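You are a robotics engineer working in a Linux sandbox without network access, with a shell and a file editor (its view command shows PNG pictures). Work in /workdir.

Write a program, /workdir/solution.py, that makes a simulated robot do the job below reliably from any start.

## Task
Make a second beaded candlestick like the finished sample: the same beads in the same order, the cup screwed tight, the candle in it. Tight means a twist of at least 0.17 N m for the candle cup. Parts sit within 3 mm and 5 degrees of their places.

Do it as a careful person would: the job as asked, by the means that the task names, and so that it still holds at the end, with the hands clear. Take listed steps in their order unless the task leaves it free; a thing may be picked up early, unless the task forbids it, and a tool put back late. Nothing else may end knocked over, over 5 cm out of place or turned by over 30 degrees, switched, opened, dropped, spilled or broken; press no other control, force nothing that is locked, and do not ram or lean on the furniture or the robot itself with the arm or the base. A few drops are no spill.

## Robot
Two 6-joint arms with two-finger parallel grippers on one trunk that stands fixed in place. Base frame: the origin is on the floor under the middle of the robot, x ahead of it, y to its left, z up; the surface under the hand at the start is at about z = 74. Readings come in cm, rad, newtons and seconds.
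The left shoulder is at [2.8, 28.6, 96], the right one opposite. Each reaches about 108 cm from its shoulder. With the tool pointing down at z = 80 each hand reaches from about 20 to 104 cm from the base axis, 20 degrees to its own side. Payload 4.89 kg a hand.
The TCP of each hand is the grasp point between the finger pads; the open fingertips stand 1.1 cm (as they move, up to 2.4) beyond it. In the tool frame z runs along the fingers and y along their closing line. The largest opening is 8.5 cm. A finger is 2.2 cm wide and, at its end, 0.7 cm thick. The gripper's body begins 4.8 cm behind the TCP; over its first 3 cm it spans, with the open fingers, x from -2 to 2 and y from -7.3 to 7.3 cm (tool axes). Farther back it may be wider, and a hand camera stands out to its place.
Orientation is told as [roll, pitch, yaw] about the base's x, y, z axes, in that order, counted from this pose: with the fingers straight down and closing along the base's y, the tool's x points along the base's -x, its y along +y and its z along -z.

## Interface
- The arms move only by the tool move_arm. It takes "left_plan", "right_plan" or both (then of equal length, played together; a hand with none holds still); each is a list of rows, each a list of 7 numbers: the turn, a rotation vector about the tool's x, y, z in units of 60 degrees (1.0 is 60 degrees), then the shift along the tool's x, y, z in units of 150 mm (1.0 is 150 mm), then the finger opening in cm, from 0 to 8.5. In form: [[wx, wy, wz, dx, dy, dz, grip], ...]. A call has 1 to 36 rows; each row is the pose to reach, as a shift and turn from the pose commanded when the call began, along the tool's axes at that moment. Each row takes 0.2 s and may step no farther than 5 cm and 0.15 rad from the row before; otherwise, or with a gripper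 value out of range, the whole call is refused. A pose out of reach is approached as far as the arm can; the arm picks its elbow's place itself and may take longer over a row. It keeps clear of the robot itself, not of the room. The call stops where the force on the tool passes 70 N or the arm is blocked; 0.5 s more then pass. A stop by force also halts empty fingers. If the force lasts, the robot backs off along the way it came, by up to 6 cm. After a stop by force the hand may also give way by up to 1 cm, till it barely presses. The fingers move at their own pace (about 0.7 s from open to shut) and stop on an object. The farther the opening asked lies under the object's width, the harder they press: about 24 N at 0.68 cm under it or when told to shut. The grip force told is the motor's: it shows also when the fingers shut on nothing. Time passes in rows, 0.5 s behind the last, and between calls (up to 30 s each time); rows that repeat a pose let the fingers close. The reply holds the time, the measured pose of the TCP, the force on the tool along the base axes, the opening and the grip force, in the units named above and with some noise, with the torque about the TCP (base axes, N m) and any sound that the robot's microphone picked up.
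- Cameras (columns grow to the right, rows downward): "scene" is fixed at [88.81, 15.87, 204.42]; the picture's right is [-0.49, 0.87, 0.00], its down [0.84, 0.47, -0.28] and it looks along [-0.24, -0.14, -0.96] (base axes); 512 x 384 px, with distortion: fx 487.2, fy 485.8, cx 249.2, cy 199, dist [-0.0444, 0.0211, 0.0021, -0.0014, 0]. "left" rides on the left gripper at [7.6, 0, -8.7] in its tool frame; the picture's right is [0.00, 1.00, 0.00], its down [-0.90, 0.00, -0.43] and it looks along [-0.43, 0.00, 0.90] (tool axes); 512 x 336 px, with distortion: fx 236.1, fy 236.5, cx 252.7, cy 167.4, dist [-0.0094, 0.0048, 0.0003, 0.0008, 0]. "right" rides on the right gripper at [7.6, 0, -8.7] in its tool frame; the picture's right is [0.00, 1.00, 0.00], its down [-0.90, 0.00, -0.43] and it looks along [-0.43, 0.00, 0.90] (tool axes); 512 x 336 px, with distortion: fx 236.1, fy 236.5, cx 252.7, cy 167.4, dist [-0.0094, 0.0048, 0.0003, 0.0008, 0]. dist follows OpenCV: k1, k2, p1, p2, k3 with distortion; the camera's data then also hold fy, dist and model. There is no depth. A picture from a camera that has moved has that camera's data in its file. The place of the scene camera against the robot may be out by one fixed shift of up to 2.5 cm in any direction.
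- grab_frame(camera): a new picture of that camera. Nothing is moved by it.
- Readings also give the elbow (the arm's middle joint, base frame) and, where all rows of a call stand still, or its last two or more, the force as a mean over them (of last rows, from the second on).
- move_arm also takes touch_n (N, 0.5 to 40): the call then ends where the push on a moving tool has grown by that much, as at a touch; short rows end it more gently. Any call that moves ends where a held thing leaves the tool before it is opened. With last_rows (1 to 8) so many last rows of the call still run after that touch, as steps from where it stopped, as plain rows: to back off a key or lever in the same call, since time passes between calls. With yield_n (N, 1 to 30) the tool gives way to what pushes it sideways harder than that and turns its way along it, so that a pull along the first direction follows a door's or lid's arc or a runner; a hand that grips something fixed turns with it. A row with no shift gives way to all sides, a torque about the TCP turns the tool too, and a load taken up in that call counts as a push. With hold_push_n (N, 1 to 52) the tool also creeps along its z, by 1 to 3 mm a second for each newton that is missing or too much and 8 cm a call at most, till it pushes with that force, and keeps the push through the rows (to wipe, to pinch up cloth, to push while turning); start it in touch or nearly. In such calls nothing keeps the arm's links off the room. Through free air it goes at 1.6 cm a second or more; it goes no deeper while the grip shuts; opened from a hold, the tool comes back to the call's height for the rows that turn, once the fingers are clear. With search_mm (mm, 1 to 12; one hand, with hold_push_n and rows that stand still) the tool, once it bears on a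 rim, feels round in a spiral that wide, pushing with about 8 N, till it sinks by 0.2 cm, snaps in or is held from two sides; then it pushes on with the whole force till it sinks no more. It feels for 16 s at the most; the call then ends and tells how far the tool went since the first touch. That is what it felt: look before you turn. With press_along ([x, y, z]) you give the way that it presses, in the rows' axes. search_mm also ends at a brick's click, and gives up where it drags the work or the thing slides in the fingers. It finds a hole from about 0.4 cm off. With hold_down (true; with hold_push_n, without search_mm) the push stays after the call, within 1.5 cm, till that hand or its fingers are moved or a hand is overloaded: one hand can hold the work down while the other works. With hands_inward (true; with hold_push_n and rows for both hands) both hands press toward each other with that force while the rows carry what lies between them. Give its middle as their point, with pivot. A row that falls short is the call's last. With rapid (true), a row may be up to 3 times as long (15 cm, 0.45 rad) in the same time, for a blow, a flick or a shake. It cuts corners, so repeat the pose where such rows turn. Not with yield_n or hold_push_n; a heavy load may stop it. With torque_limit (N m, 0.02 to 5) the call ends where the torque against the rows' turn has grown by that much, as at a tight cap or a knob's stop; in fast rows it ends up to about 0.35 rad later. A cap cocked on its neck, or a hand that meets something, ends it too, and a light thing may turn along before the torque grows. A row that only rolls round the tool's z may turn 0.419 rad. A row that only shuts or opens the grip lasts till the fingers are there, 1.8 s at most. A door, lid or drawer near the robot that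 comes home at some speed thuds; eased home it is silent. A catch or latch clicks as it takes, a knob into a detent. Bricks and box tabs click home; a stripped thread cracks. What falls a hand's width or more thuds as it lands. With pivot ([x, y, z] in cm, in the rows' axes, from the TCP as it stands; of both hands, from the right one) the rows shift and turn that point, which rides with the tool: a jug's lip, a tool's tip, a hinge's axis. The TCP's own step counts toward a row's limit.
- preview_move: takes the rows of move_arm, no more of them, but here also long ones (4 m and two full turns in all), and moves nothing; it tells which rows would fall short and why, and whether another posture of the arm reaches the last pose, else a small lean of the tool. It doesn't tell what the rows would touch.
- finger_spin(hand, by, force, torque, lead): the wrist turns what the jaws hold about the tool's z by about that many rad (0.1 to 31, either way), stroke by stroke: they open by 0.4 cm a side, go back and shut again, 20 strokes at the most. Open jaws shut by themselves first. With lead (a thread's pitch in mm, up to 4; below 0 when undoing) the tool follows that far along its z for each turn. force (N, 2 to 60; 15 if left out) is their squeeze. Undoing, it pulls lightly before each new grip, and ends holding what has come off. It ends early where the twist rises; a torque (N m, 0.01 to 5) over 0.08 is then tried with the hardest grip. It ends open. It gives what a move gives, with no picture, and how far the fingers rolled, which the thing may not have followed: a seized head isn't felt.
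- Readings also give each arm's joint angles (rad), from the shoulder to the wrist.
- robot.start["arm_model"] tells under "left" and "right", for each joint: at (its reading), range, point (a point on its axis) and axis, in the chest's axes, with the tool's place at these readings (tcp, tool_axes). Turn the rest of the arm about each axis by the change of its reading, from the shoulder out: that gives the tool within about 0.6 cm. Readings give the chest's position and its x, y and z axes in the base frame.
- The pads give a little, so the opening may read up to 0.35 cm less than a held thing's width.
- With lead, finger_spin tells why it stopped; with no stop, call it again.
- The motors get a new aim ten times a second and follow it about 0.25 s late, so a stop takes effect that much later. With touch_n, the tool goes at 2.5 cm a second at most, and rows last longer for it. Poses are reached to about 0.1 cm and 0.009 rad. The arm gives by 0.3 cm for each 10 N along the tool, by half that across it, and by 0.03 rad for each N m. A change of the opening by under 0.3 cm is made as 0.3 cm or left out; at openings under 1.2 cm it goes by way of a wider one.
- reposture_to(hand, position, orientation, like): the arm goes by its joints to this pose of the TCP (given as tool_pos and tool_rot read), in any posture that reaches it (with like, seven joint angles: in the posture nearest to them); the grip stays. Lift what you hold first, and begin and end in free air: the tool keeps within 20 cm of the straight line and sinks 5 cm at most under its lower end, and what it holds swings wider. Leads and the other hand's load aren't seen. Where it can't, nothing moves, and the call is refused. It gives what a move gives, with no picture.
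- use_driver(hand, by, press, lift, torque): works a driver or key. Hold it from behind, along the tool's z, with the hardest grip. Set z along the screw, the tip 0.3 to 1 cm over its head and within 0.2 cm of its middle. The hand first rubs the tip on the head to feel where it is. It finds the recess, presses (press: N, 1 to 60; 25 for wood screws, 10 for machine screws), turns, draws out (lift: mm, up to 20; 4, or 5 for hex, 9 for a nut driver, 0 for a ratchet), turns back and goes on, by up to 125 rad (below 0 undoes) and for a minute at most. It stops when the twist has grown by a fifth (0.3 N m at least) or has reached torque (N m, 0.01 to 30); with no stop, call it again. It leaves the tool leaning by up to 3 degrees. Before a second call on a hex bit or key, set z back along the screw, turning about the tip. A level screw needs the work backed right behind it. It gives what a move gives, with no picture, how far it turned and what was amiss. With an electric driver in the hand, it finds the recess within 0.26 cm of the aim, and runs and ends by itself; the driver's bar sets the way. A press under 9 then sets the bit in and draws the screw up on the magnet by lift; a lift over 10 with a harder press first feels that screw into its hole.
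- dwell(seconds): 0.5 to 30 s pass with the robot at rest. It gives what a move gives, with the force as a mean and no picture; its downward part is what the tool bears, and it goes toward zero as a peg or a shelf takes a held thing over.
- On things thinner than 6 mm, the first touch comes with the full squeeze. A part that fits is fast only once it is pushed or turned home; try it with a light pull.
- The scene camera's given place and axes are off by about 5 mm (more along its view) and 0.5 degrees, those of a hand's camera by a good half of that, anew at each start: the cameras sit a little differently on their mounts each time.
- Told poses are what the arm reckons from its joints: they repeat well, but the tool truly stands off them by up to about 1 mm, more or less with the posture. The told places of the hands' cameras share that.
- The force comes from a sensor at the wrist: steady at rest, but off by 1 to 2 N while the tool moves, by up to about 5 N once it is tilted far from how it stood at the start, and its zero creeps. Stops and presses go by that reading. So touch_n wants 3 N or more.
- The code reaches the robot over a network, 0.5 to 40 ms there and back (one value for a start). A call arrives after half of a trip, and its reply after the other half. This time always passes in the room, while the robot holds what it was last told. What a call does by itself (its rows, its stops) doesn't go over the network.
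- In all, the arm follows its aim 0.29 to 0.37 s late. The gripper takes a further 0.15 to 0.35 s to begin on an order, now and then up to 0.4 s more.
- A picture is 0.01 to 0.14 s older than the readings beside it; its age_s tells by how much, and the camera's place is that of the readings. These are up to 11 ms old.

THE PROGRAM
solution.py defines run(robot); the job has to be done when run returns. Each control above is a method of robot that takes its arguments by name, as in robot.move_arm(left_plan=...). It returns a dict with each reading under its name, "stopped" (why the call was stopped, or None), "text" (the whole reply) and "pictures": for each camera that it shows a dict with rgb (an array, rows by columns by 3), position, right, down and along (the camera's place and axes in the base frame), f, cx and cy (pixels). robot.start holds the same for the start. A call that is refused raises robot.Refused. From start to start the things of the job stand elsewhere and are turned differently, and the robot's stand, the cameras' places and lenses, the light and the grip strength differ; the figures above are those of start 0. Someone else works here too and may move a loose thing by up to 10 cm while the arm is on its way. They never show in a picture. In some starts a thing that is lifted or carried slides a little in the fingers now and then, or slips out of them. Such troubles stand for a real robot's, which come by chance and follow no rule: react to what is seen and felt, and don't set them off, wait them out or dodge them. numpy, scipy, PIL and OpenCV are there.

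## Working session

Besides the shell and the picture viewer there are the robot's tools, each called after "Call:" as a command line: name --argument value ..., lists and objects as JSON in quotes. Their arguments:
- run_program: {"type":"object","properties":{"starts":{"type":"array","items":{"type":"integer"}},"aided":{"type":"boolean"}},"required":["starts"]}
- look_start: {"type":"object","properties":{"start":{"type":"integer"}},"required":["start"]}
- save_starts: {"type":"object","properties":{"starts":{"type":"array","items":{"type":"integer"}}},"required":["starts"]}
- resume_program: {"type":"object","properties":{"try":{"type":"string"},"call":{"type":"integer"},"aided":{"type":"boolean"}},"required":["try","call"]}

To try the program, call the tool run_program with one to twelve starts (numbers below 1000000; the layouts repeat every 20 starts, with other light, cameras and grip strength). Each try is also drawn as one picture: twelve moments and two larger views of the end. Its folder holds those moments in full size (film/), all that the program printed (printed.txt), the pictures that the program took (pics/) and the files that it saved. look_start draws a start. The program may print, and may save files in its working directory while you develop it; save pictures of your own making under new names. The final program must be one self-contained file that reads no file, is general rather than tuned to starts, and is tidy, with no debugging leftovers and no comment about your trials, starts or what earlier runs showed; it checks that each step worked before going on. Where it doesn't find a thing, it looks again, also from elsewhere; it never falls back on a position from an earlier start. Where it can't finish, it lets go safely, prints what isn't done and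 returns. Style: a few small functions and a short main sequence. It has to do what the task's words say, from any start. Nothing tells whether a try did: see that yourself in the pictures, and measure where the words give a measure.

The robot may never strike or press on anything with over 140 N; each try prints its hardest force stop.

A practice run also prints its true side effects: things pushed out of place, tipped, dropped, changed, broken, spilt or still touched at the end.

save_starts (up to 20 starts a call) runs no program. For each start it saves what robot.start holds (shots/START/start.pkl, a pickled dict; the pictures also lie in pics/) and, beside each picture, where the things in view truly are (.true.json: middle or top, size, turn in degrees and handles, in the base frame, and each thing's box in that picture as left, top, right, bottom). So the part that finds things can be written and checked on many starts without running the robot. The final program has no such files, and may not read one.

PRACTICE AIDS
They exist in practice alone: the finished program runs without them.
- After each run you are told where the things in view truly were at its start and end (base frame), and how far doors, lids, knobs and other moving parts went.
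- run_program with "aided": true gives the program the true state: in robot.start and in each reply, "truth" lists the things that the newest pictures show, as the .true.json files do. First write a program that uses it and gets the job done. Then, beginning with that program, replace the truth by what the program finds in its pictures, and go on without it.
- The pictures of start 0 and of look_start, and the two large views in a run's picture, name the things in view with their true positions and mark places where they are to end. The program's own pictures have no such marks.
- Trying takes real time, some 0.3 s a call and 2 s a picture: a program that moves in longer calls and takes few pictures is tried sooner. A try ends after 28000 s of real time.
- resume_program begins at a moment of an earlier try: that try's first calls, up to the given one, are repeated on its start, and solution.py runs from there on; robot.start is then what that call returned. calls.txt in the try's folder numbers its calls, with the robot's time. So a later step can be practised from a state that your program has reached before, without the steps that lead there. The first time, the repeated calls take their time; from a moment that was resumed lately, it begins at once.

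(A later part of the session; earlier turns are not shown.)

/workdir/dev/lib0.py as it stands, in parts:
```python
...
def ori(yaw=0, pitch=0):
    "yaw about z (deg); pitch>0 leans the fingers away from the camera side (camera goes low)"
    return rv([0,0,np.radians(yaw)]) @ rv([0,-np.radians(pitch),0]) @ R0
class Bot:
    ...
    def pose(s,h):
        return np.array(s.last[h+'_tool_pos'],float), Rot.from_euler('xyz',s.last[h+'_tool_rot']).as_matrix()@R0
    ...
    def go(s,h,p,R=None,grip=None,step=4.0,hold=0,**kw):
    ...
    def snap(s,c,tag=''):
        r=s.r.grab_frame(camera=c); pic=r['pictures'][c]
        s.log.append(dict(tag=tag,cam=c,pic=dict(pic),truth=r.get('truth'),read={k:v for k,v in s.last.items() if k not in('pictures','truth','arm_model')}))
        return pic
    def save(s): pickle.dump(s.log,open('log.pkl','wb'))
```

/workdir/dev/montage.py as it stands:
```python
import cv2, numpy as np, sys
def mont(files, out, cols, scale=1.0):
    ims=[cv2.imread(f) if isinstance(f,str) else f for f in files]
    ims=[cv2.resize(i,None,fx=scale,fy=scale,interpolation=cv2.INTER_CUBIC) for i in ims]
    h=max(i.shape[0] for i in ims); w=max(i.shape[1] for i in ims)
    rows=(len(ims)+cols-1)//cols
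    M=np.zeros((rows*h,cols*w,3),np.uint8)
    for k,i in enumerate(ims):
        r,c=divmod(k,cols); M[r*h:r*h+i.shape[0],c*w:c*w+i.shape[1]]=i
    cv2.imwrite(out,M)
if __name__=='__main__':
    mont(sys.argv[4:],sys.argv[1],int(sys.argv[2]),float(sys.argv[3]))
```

```bash
cd /workdir; ls runs/002_start0 runs/002_start0/pics; head -c 3500 runs/002_start0/printed.txt; head -20 runs/002_start0/calls.txt; python3 - <<'E'
import pickle,cv2,sys
sys.path.insert(0,'dev')
from montage import mont
L=pickle.load(open('runs/002_start0/log.pkl','rb'))
ims=[l['pic']['rgb'][...,::-1].copy() for l in L]
print([l['tag'] for l in L])
mont(ims[:6],'view/a.png',2,2)
mont(ims[6:],'view/b.png',2,2)
E
```

```text
runs/002_start0:
calls.txt
film
film.png
log.pkl
pics
printed.txt
solution.py

runs/002_start0/pics:
000_left.json
000_left.png
000_right.json
000_right.png
000_scene.json
000_scene.png
004_right.json
004_right.png
007_right.json
007_right.png
009_right.json
009_right.png
014_right.json
014_right.png
019_right.json
019_right.png
024_right.json
024_right.png
029_right.json
029_right.png
031_right.json
031_right.png
033_right.json
033_right.png
037_left.json
037_left.png
042_left.json
042_left.png
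047_left.json
047_left.png
{'name': 'bare candlestick foot', 'centre': [63.4, -6.4, 83.3], 'size': [10.2, 10.2, 18.6], 'yaw': 100.0, 'tilt': 0, 'foot_top_z': [74.0, 92.6]} ['Refused', 'start']
go right [ 55 -20 108] -> [55.0, -19.95, 108.02] [-0.004, 0.002, 0.0] F [-0.2, -0.2, 0.3] w 8.51 t 1.5 pics [] 1.8s
clock: 1.5
left_tool_pos: [64.07, 14.13, 105.72]
left_tool_rot: [0.0, 0.0, 0.0]
left_force: [0.0, 0.0, 0.2]
left_torque: [0.0, 0.01, 0.0]
left_grip_width: 8.51
left_grasp_force: 0.1
left_joint angles: [0.237, 0.342, 0.0, 1.384, 1.726, 1.571, 0.237]
left_elbow: [19.7, 38.0, 136.01]
right_tool_pos: [55.0, -19.95, 108.02]
right_tool_rot: [-0.004, 0.002, 0.0]
right_force: [-0.2, -0.2, 0.3]
right_torque: [0.02, -0.07, -0.01]
right_grip_width: 8.51
right_grasp_force: 0.0
right_joint angles: [0.171, 0.08, 0.0, 1.648, 1.726, 1.574, 0.173]
right_elbow: [9.21, -40.7, 138.4]
right joints allow a turn about the tool's z of: [2.793, -3.142]
chest position: [0.0, 0.0, 96.0]
chest axes: [[1.0, 0.0001, 0.0], [-0.0001, 1.0, 0.0], [0.0, 0.0, 1.0]]
dict_keys(['stopped', 'text', 'clock', 'left_tool_pos', 'left_tool_rot', 'left_force', 'left_torque', 'left_grip_width', 'left_grasp_force', 'left_joint angles', 'left_elbow', 'right_tool_pos', 'right_tool_rot', 'right_force', 'right_torque', 'right_grip_width', 'right_grasp_force', 'right_joint angles', 'right_elbow', "right joints allow a turn about the tool's z of", 'chest position', 'chest axes', 'truth', 'pictures'])
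go left [ 64  25 108] -> [63.96, 25.03, 108.01] [-0.002, 0.0, 0.0] F [-0.2, 0.0, -0.1] w 8.51 t 2.9 pics [] 1.6s
go right [ 63.4  -6.4 104.6] -> [63.42, -6.4, 104.56] [-0.002, 0.002, 0.0] F [-0.3, -0.3, 0.0] w 8.51 t 4.5 pics [] 2.0s
go right [63.4 -6.4 92.6] -> [63.45, -6.43, 92.59] [0.0, 0.002, 0.0] F [-0.3, 0.2, 0.3] w 8.51 t 5.8 pics [] 1.5s
go right [66.4 -6.4 93.6] -> [66.38, -6.37, 93.7] [0.003, -0.7, -0.003] F [0.7, -0.9, -0.7] w 8.51 t 7.6 pics [] 2.2s
go right [ 63.4  -6.4 106.6] -> [63.34, -6.47, 106.6] [-0.002, -0.005, 0.0] F [0.0, 0.2, 0.4] w 8.51 t 9.5 pics [] 2.2s
go right [ 52.6 -14.   96. ] -> [52.57, -13.96, 95.95] [0.002, 0.0, 0.0] F [0.1, 0.5, 0.8] w 8.51 t 11.1 pics [] 2.0s
go right [ 52.6 -14.   78.2] -> [52.5, -14.01, 78.2] [0.0, 0.003, 0.002] F [0.0, 0.3, 0.9] w 8.51 t 12.7 pics [] 2.7s
go right [ 52.6 -14.   96. ] -> [52.64, -14.03, 96.05] [0.0, 0.001, 0.002] F [0.1, 0.2, 0.1] w 8.51 t 14.6 pics [] 2.3s
go right [ 48.2 -11.3  96. ] -> [48.25, -11.2, 96.01] [0.0, 0.0, 0.002] F [0.2, 0.0, 0.5] w 8.51 t 15.6 pics [] 1.4s
go right [ 48.2 -11.3  78.8] -> [48.13, -11.31, 78.8] [0.0, 0.004, 0.002] F [0.1, 0.3, 1.1] w 8.51 t 17.2 pics [] 2.1s
go right [ 48.2 -11.3  96. ] -> [48.13, -11.36, 95.98] [0.002, 0.0, 0.002] F [-0.3, 0.3, 0.2] w 8.51 t 18.9 pics [] 2.2s
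go right [ 54.7 -32.1  96. ] -> [54.6, -32.12, 96.03] [-0.002, 0.005, -0.007] F [0.1, 0.8, 0.7] w 8.51 t 20.7 pics [] 2.2s
go right [ 54.7 -32.1  80.3] -> [54.77, -32.11, 80.27] [0.0, -0.003, 1.572] F [0.2, 0.6, 0.6] w 8.51 t 24.0 pics [] 4.9s
go right [ 54.7 -32.1  96. ] -> [54.61, -32.04, 96.04] [-0.003, -0.003, 1.569] F [0.0, 0.3, -0.4] w 8.51 t 25.4 pics [] 2.1s
go right [ 59.2 -31.8  96. ] -> [59.3, -31.75, 95.99] [-0.002, 0.004, 0.002] F [-0.8, 0.6, 0.4] w 8.51 t 28.7 pics [] 4.1s
go right [ 61.2 -31.8  88. ] -> [61.19, -31.77, 88.03] [-0.005, -0.615, 0.003] F [0.5, -0.2, -0.6] w 8.51 t 30.3 pics [] 2.1s
go right [ 61.2 -31.8  96. ] -> [61.19, -31.93, 95.96] [0.005, -0.609, -0.002] F [0.6, -0.7, -0.6] w 8.51 t 31.4 pics [] 1.5s
go right 1 1.5 s move_arm
2 2.9 s move_arm
3 4.5 s move_arm
4 4.5 s grab_frame
5 5.8 s move_arm
6 5.8 s grab_frame
7 7.6 s move_arm
8 7.6 s grab_frame
9 9.5 s move_arm
10 11.1 s move_arm
11 12.7 s move_arm
12 12.8 s grab_frame
13 14.6 s move_arm
14 15.6 s move_arm
15 17.2 s move_arm
16 17.2 s grab_frame
17 18.9 s move_arm
18 20.7 s move_arm
19 24.0 s move_arm
20 24.0 s grab_frame
['rod', 'rod', 'rod', 'black disc bead', 'purple round bead', 'white barrel bead', 'sample', 'sample', 'cup', 'small yellow bead', 'small orange bead', 'pink disc bead']
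```

View /workdir/view/a.png

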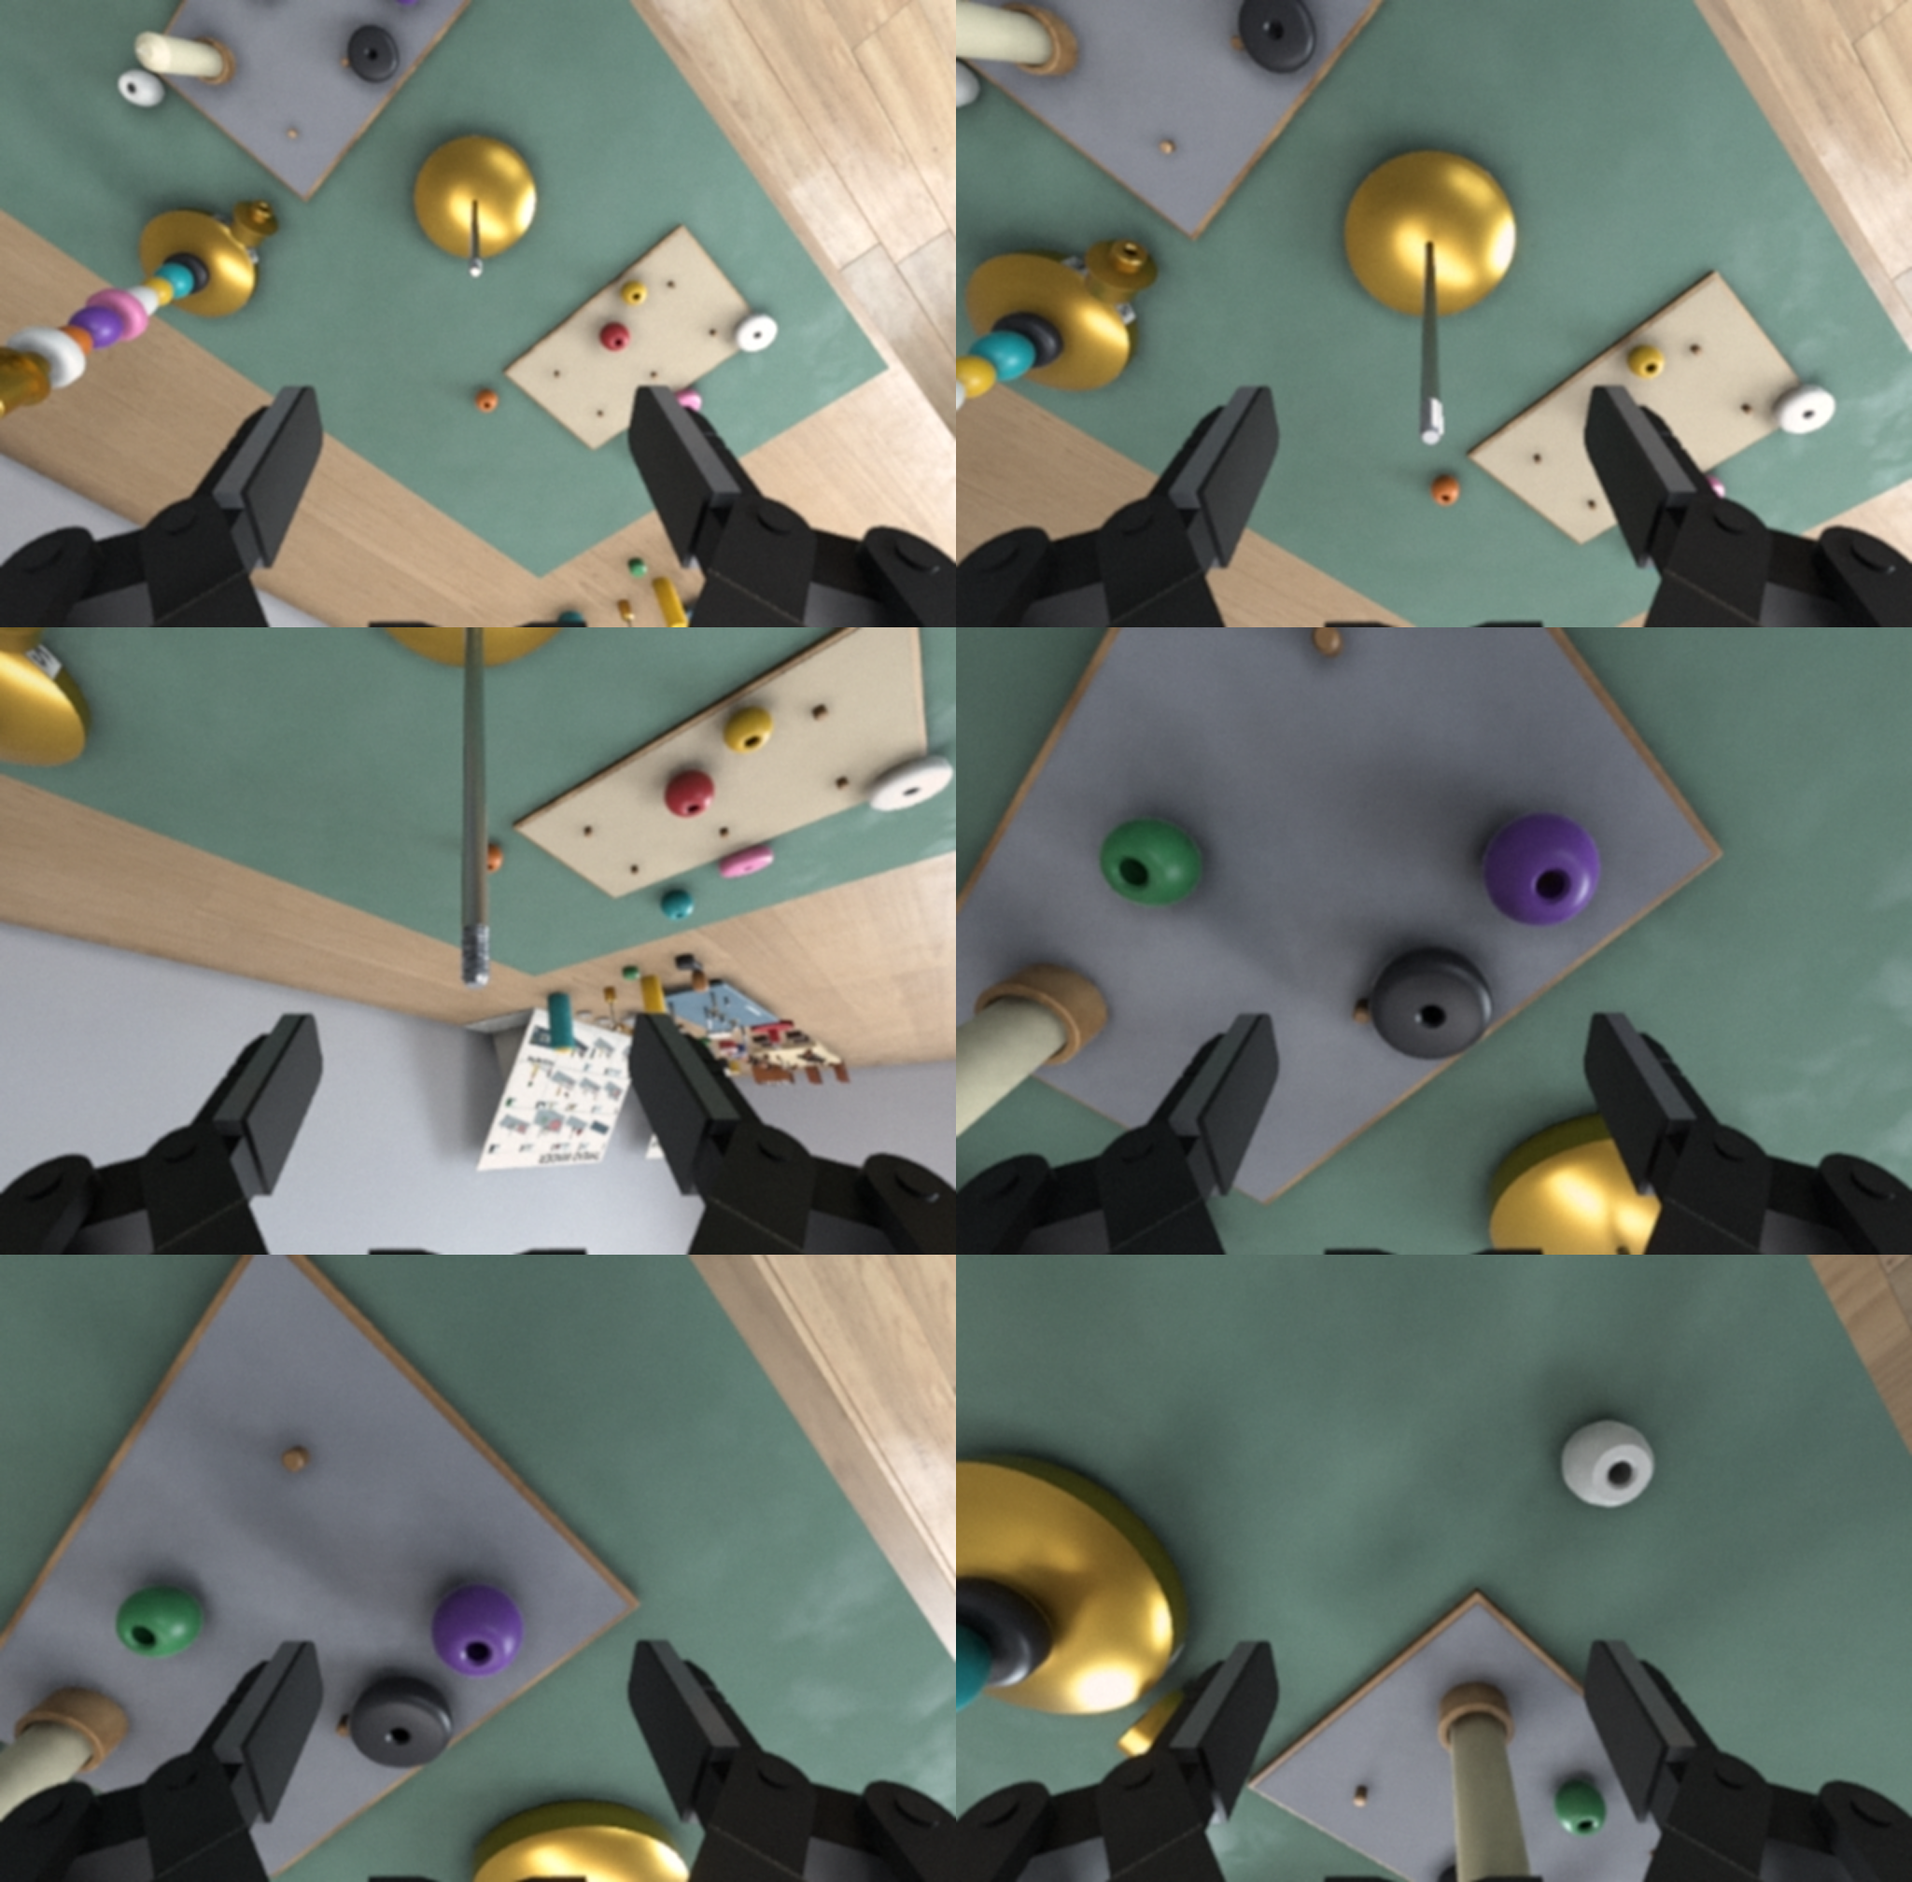

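View /workdir/view/b.png

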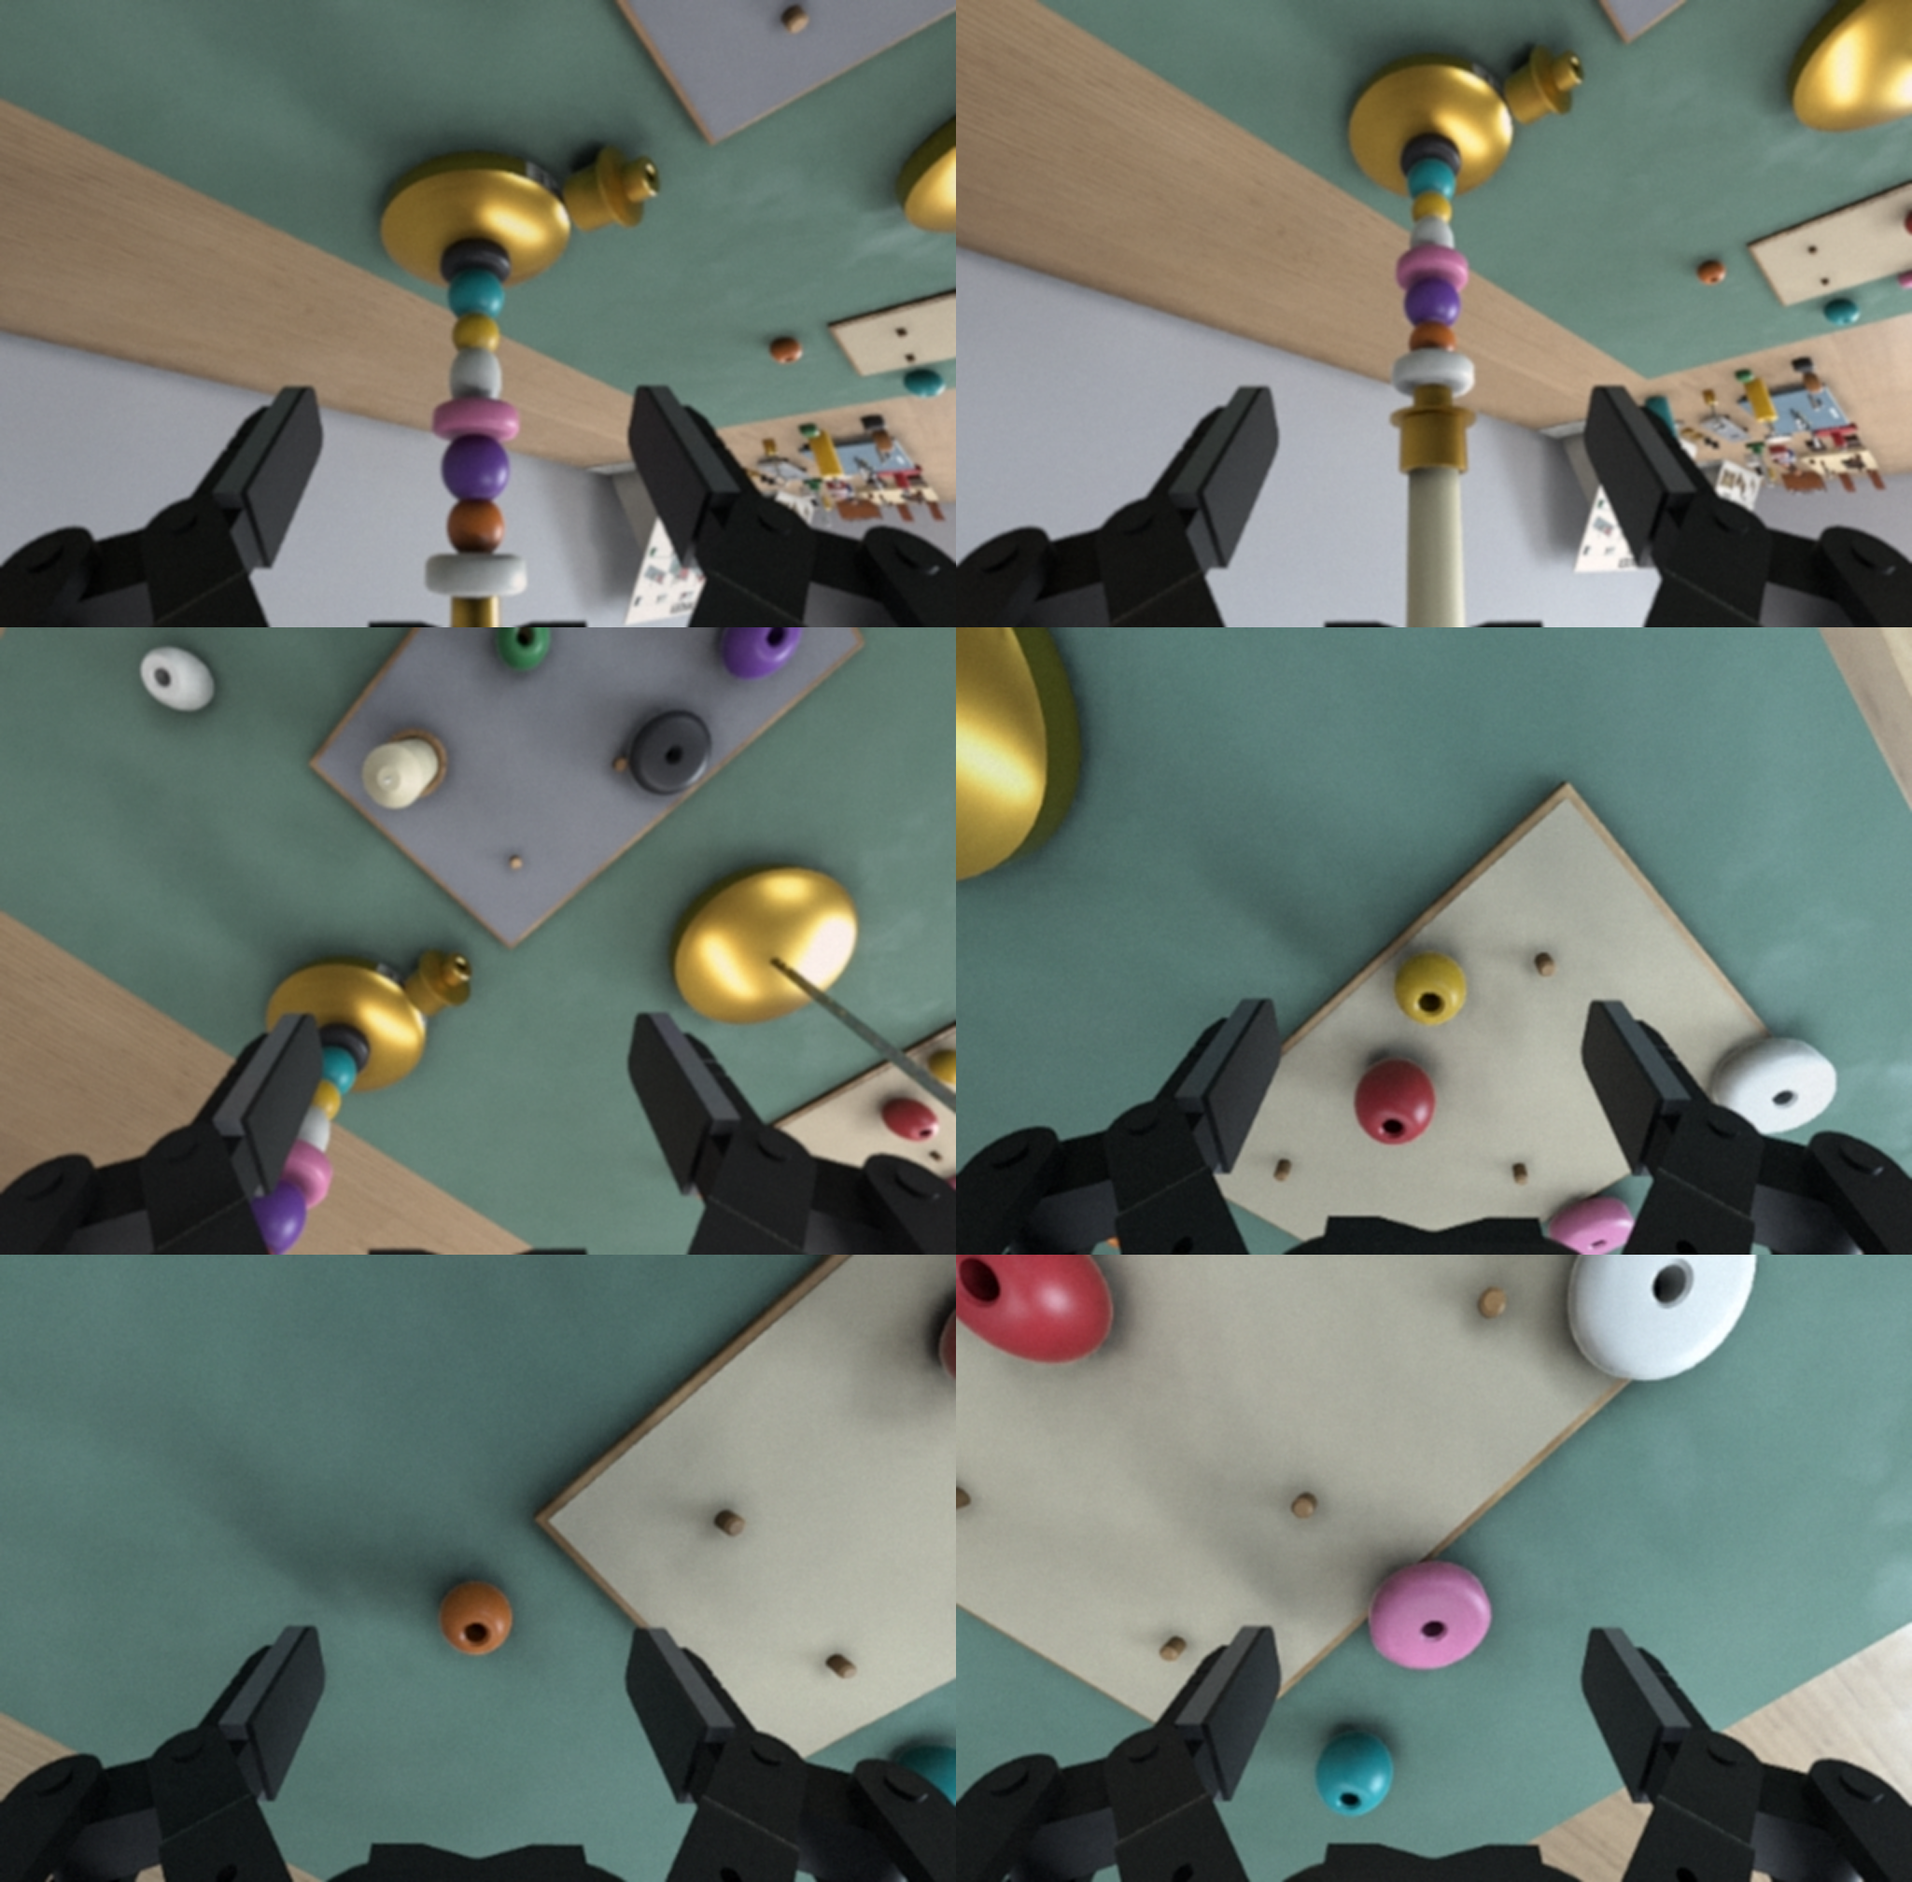

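```bash
cd /workdir; cat dev/lib0.py > solution.py; cat >> solution.py <<'E'
def tr(b,n):
    for c in ['scene']:
        r=b.r.grab_frame(camera=c)
    for t in r['truth']:
        if t['name']==n: return t
def exact(b,h,p,R=None):
    b.go(h,p,R)
def run(robot):
    b=Bot(robot)
    T={t['name']:t for t in robot.start['truth']}
    C=lambda n: np.array(T[n]['centre'])
    h='right'
    rod=C('bare candlestick foot'); tip=rod+[0,0,9.3]
    b.go('left',[60,35,108],ori(0,0))
    # finger length
    spot=np.array([70,-10.5,0.])
    b.go(h,[55,-12,108],ori(0,0))
    spot=np.array([53,7,0.])
    b.go(h,spot+[0,0,100],ori(0,0))
    for w in [8.5,5.5,3.8,2.3,0]:
        b.go(h,spot+[0,0,77.2],ori(0,0),grip=w,hold=3)
        b.snap(h,'fing%g'%w)
        b.go(h,spot+[0,0,74.5],None,step=0.15,touch_n=3)
    b.go(h,spot+[0,0,88],ori(0,0),grip=5.2)
    c=np.array(tr(b,'black disc bead')['centre'])
    b.go(h,[c[0],c[1],88],ori(0,0))
    b.go(h,c+[0,0,4],ori(0,0)); b.snap(h,'pre')
    b.go(h,[c[0],c[1],74.6+2.27+0.15],ori(0,0),step=0.5,touch_n=5); b.snap(h,'at')
    b.go(h,b.pose(h)[0],None,grip=0,hold=3); b.snap(h,'held'); print(b.last['text'])
    g=b.pose(h)[0]; off=g-c; off[1]=0
    b.go(h,[c[0],c[1],100],ori(0,0)); b.snap(h,'lift')
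    for dx,dy in [(0,0),(0,.1),(0,.2),(0,.3),(0,-.1),(0,-.2),(0,-.3),(.1,0),(.2,0),(.3,0),(-.1,0),(-.2,0),(-.3,0)]:
        f=tr(b,'bare candlestick foot'); print('FOOT',f, 'try',dx,dy)
        tip=np.array(f['centre'])+[0,0,9.3]
        p=tip+off+[dx,dy,0.65]
        b.go(h,p+[0,0,1.5],ori(0,0)); b.go(h,p+[0,0,0.4],ori(0,0)); b.snap(h,'above')
        b.go(h,p+[0,0,-1.3],ori(0,0),step=0.15,touch_n=4); print('   DEPTH %.2f'%(p[2]-b.pose(h)[0][2]), b.last[h+'_torque'])
        b.go(h,b.pose(h)[0]+[0,0,2.5],None)
    p=np.array(tr(b,'bare candlestick foot')['centre'])+[0,0,9.3]+off+[0,0,.65]
    b.go(h,p+[0,0,0.4],ori(0,0)); b.go(h,p+[0,0,-4],ori(0,0),step=0.3,touch_n=4)
    r=b.go(h,b.pose(h)[0],None,grip=5.5,hold=3); print(r['text'])
    b.go(h,p+[0,0,8],ori(0,0)); b.snap(h,'after')
    # look at the other hand
    b.go(h,[60,-12,105],ori(0,0),grip=8.5)
    b.go('left',[60,18,92],ori(0,0),grip=3.0)
    b.go(h,[56,-5,110],ori(90,55)); b.snap(h,'other')
    b.go('left',[60,18,92],ori(-90,0)); b.snap(h,'other')
    b.save()
E
```

```text
(no output)
```

Call:
run_program --starts '[3]' --aided true

```text
start 3: the program ran to its end; ended at 120 s after 119 calls; force stops 0; side effects: none; picture: runs/003_start3/film.png
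truly, at the start (base frame, cm): bare candlestick foot middle [67.2, -1.1, 83.3], turned -68.0 degrees; black disc bead middle [53.7, -9.2, 75.2], turned 45.0 degrees; teal round bead middle [94.1, 18.2, 75.2], turned -2.0 degrees; small yellow bead middle [71.4, 19.0, 75.5], turned 45.0 degrees; white barrel bead middle [43.6, -6.2, 75.9], turned 11.0 degrees; pink disc bead middle [81.8, 30.0, 74.6], turned 166.0 degrees; purple round bead middle [51.6, -3.0, 75.8], turned 169.0 degrees; small orange bead middle [85.8, 5.0, 75.1], turned 126.0 degrees; white disc bead middle [89.3, 22.4, 74.6], turned -29.0 degrees; candle middle [53.6, -19.3, 78.9], turned 45.0 degrees; candle cup middle [59.6, -15.0, 76.4], turned 22.0 degrees; finished sample candlestick middle [76.3, -19.9, 88.0], turned -101.0 degrees; small green bead middle [48.6, -14.3, 75.5], turned 45.0 degrees; grey bead board middle [51.1, -11.8, 75.0], turned -135.0 degrees; red round bead middle [76.3, 14.1, 75.8], turned 45.0 degrees; beige bead board middle [78.8, 16.6, 74.6], turned -135.0 degrees
truly, at the end (base frame, cm): bare candlestick foot middle [67.2, -1.1, 83.3], turned -68.0 degrees; black disc bead middle [67.2, -1.1, 77.0], turned 43.0 degrees; teal round bead middle [94.1, 18.2, 75.2], turned -2.0 degrees; small yellow bead middle [71.4, 19.0, 75.5], turned 45.0 degrees; white barrel bead middle [43.6, -6.2, 75.9], turned 11.0 degrees; pink disc bead middle [81.8, 30.0, 74.6], turned 166.0 degrees; purple round bead middle [51.6, -3.0, 75.8], turned 169.0 degrees; small orange bead middle [85.8, 5.0, 75.1], turned 126.0 degrees; white disc bead middle [89.3, 22.4, 74.6], turned -29.0 degrees; candle middle [53.6, -19.3, 78.9], turned 45.0 degrees; candle cup middle [59.6, -15.0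, 76.4], turned 22.0 degrees; red round bead middle [76.3, 14.1, 75.8], turned 45.0 degrees; beige bead board middle [78.8, 16.6, 74.6], turned -135.0 degrees; grey bead board middle [51.1, -11.8, 75.0], turned -135.0 degrees; small green bead middle [48.6, -14.3, 75.5], turned 45.0 degrees; finished sample candlestick middle [76.3, -19.9, 88.0], turned -101.0 degrees
lt': 0, 'foot_top_z': [74.0, 92.6]} try -0.3 0
go right [66.86 -1.1  96.58] -> [66.87, -1.13, 96.56] [0.0, -0.002, 0.001] F [-0.6, -0.4, 0.6] w 3.8 t 98.2 pics [] 1.4s
go right [66.86 -1.1  95.48] -> [66.85, -1.07, 95.45] [0.0, 0.0, 0.001] F [0.4, -0.9, 1.1] w 3.8 t 99.1 pics [] 1.7s
STOP stopped in row 7 (right hand): the force on the tool changed by as much as was asked; the commanded pose now lies on the row's line, as far along as the tool got
go right [66.86 -1.1  93.78] -> [66.86, -1.04, 94.98] [0.0, 0.0, -0.007] F [-0.2, -0.8, 1.5] w 3.8 t 101.0 pics [] 3.3s
   DEPTH 0.10 [0.11, -0.03, 0.0]
go right [66.86 -1.04 97.48] -> [66.85, -1.07, 97.47] [0.0, 0.0, -0.007] F [0.0, -0.9, -0.1] w 3.8 t 101.8 pics [] 1.6s
go right [67.16 -1.1  95.48] -> [67.12, -1.16, 95.43] [0.0, 0.0, 0.003] F [0.4, -0.1, 0.8] w 3.8 t 102.7 pics [] 1.4s
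go right [67.16 -1.1  91.08] -> [67.17, -1.06, 91.11] [0.0, 0.0, 0.002] F [-0.3, -1.0, 0.9] w 3.8 t 106.4 pics [] 6.2s
go right [67.17 -1.06 91.11] -> [67.17, -1.06, 91.11] [0.0, 0.0, 0.002] F [0.0, -1.0, 0.9] w 5.49 t 108.2 pics [] 2.2s
clock: 108.2
left_tool_pos: [59.96, 35.01, 107.98]
left_tool_rot: [0.002, 0.0, 0.0]
left_force: [0.1, -0.3, 0.3]
left_mean force: [-0.11, -0.21, 0.28]
left_torque: [0.04, 0.01, 0.01]
left_grip_width: 8.52
left_grasp_force: 0.1
left_joint angles: [-0.119, 0.096, 0.0, 1.634, 1.728, 1.573, -0.119]
left_elbow: [10.09, 41.8, 138.29]
right_tool_pos: [67.17, -1.06, 91.11]
right_tool_rot: [0.0, 0.0, 0.002]
right_force: [0.0, -1.0, 0.9]
right_mean force: [-0.01, -1.06, 0.89]
right_torque: [0.15, 0.01, 0.0]
right_grip_width: 5.49
right_grasp_force: 0.0
right_joint angles: [0.407, 0.656, 0.0, 1.292, 1.946, 1.573, 0.405]
right_elbow: [29.5, -31.1, 129.71]
right joints allow a turn about the tool's z of: [2.618, -3.316]
chest position: [0.01, 0.01, 96.0]
chest axes: [[1.0, 0.0, 0.0], [0.0, 1.0, 0.0], [0.0, 0.0, 1.0]]
heard: thud
go right [ 67.16  -1.1  103.08] -> [67.19, -1.15, 103.1] [0.0, -0.002, 0.002] F [-0.2, -0.6, -0.3] w 5.49 t 109.5 pics [] 2.1s
go right [ 60 -12 105] -> [59.93, -11.94, 104.99] [0.005, 0.005, -0.005] F [-0.1, -0.9, 0.3] w 8.52 t 110.9 pics [] 1.6s
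go left [60 18 92] -> [59.99, 17.97, 91.98] [0.0, 0.002, 0.002] F [-0.1, -0.2, 0.5] w 2.96 t 112.8 pics [] 2.2s
go right [ 56  -5 110] -> [56.04, -5.06, 109.99] [0.002, -0.958, 1.57] F [1.2, -1.6, -0.6] w 8.52 t 116.2 pics [] 3.4s
go left [60 18 92] -> [60.0, 17.99, 91.99] [0.002, 0.0, -1.575] F [-0.2, -0.1, 0.1] w 2.96 t 119.5 pics [] 3.7s
```

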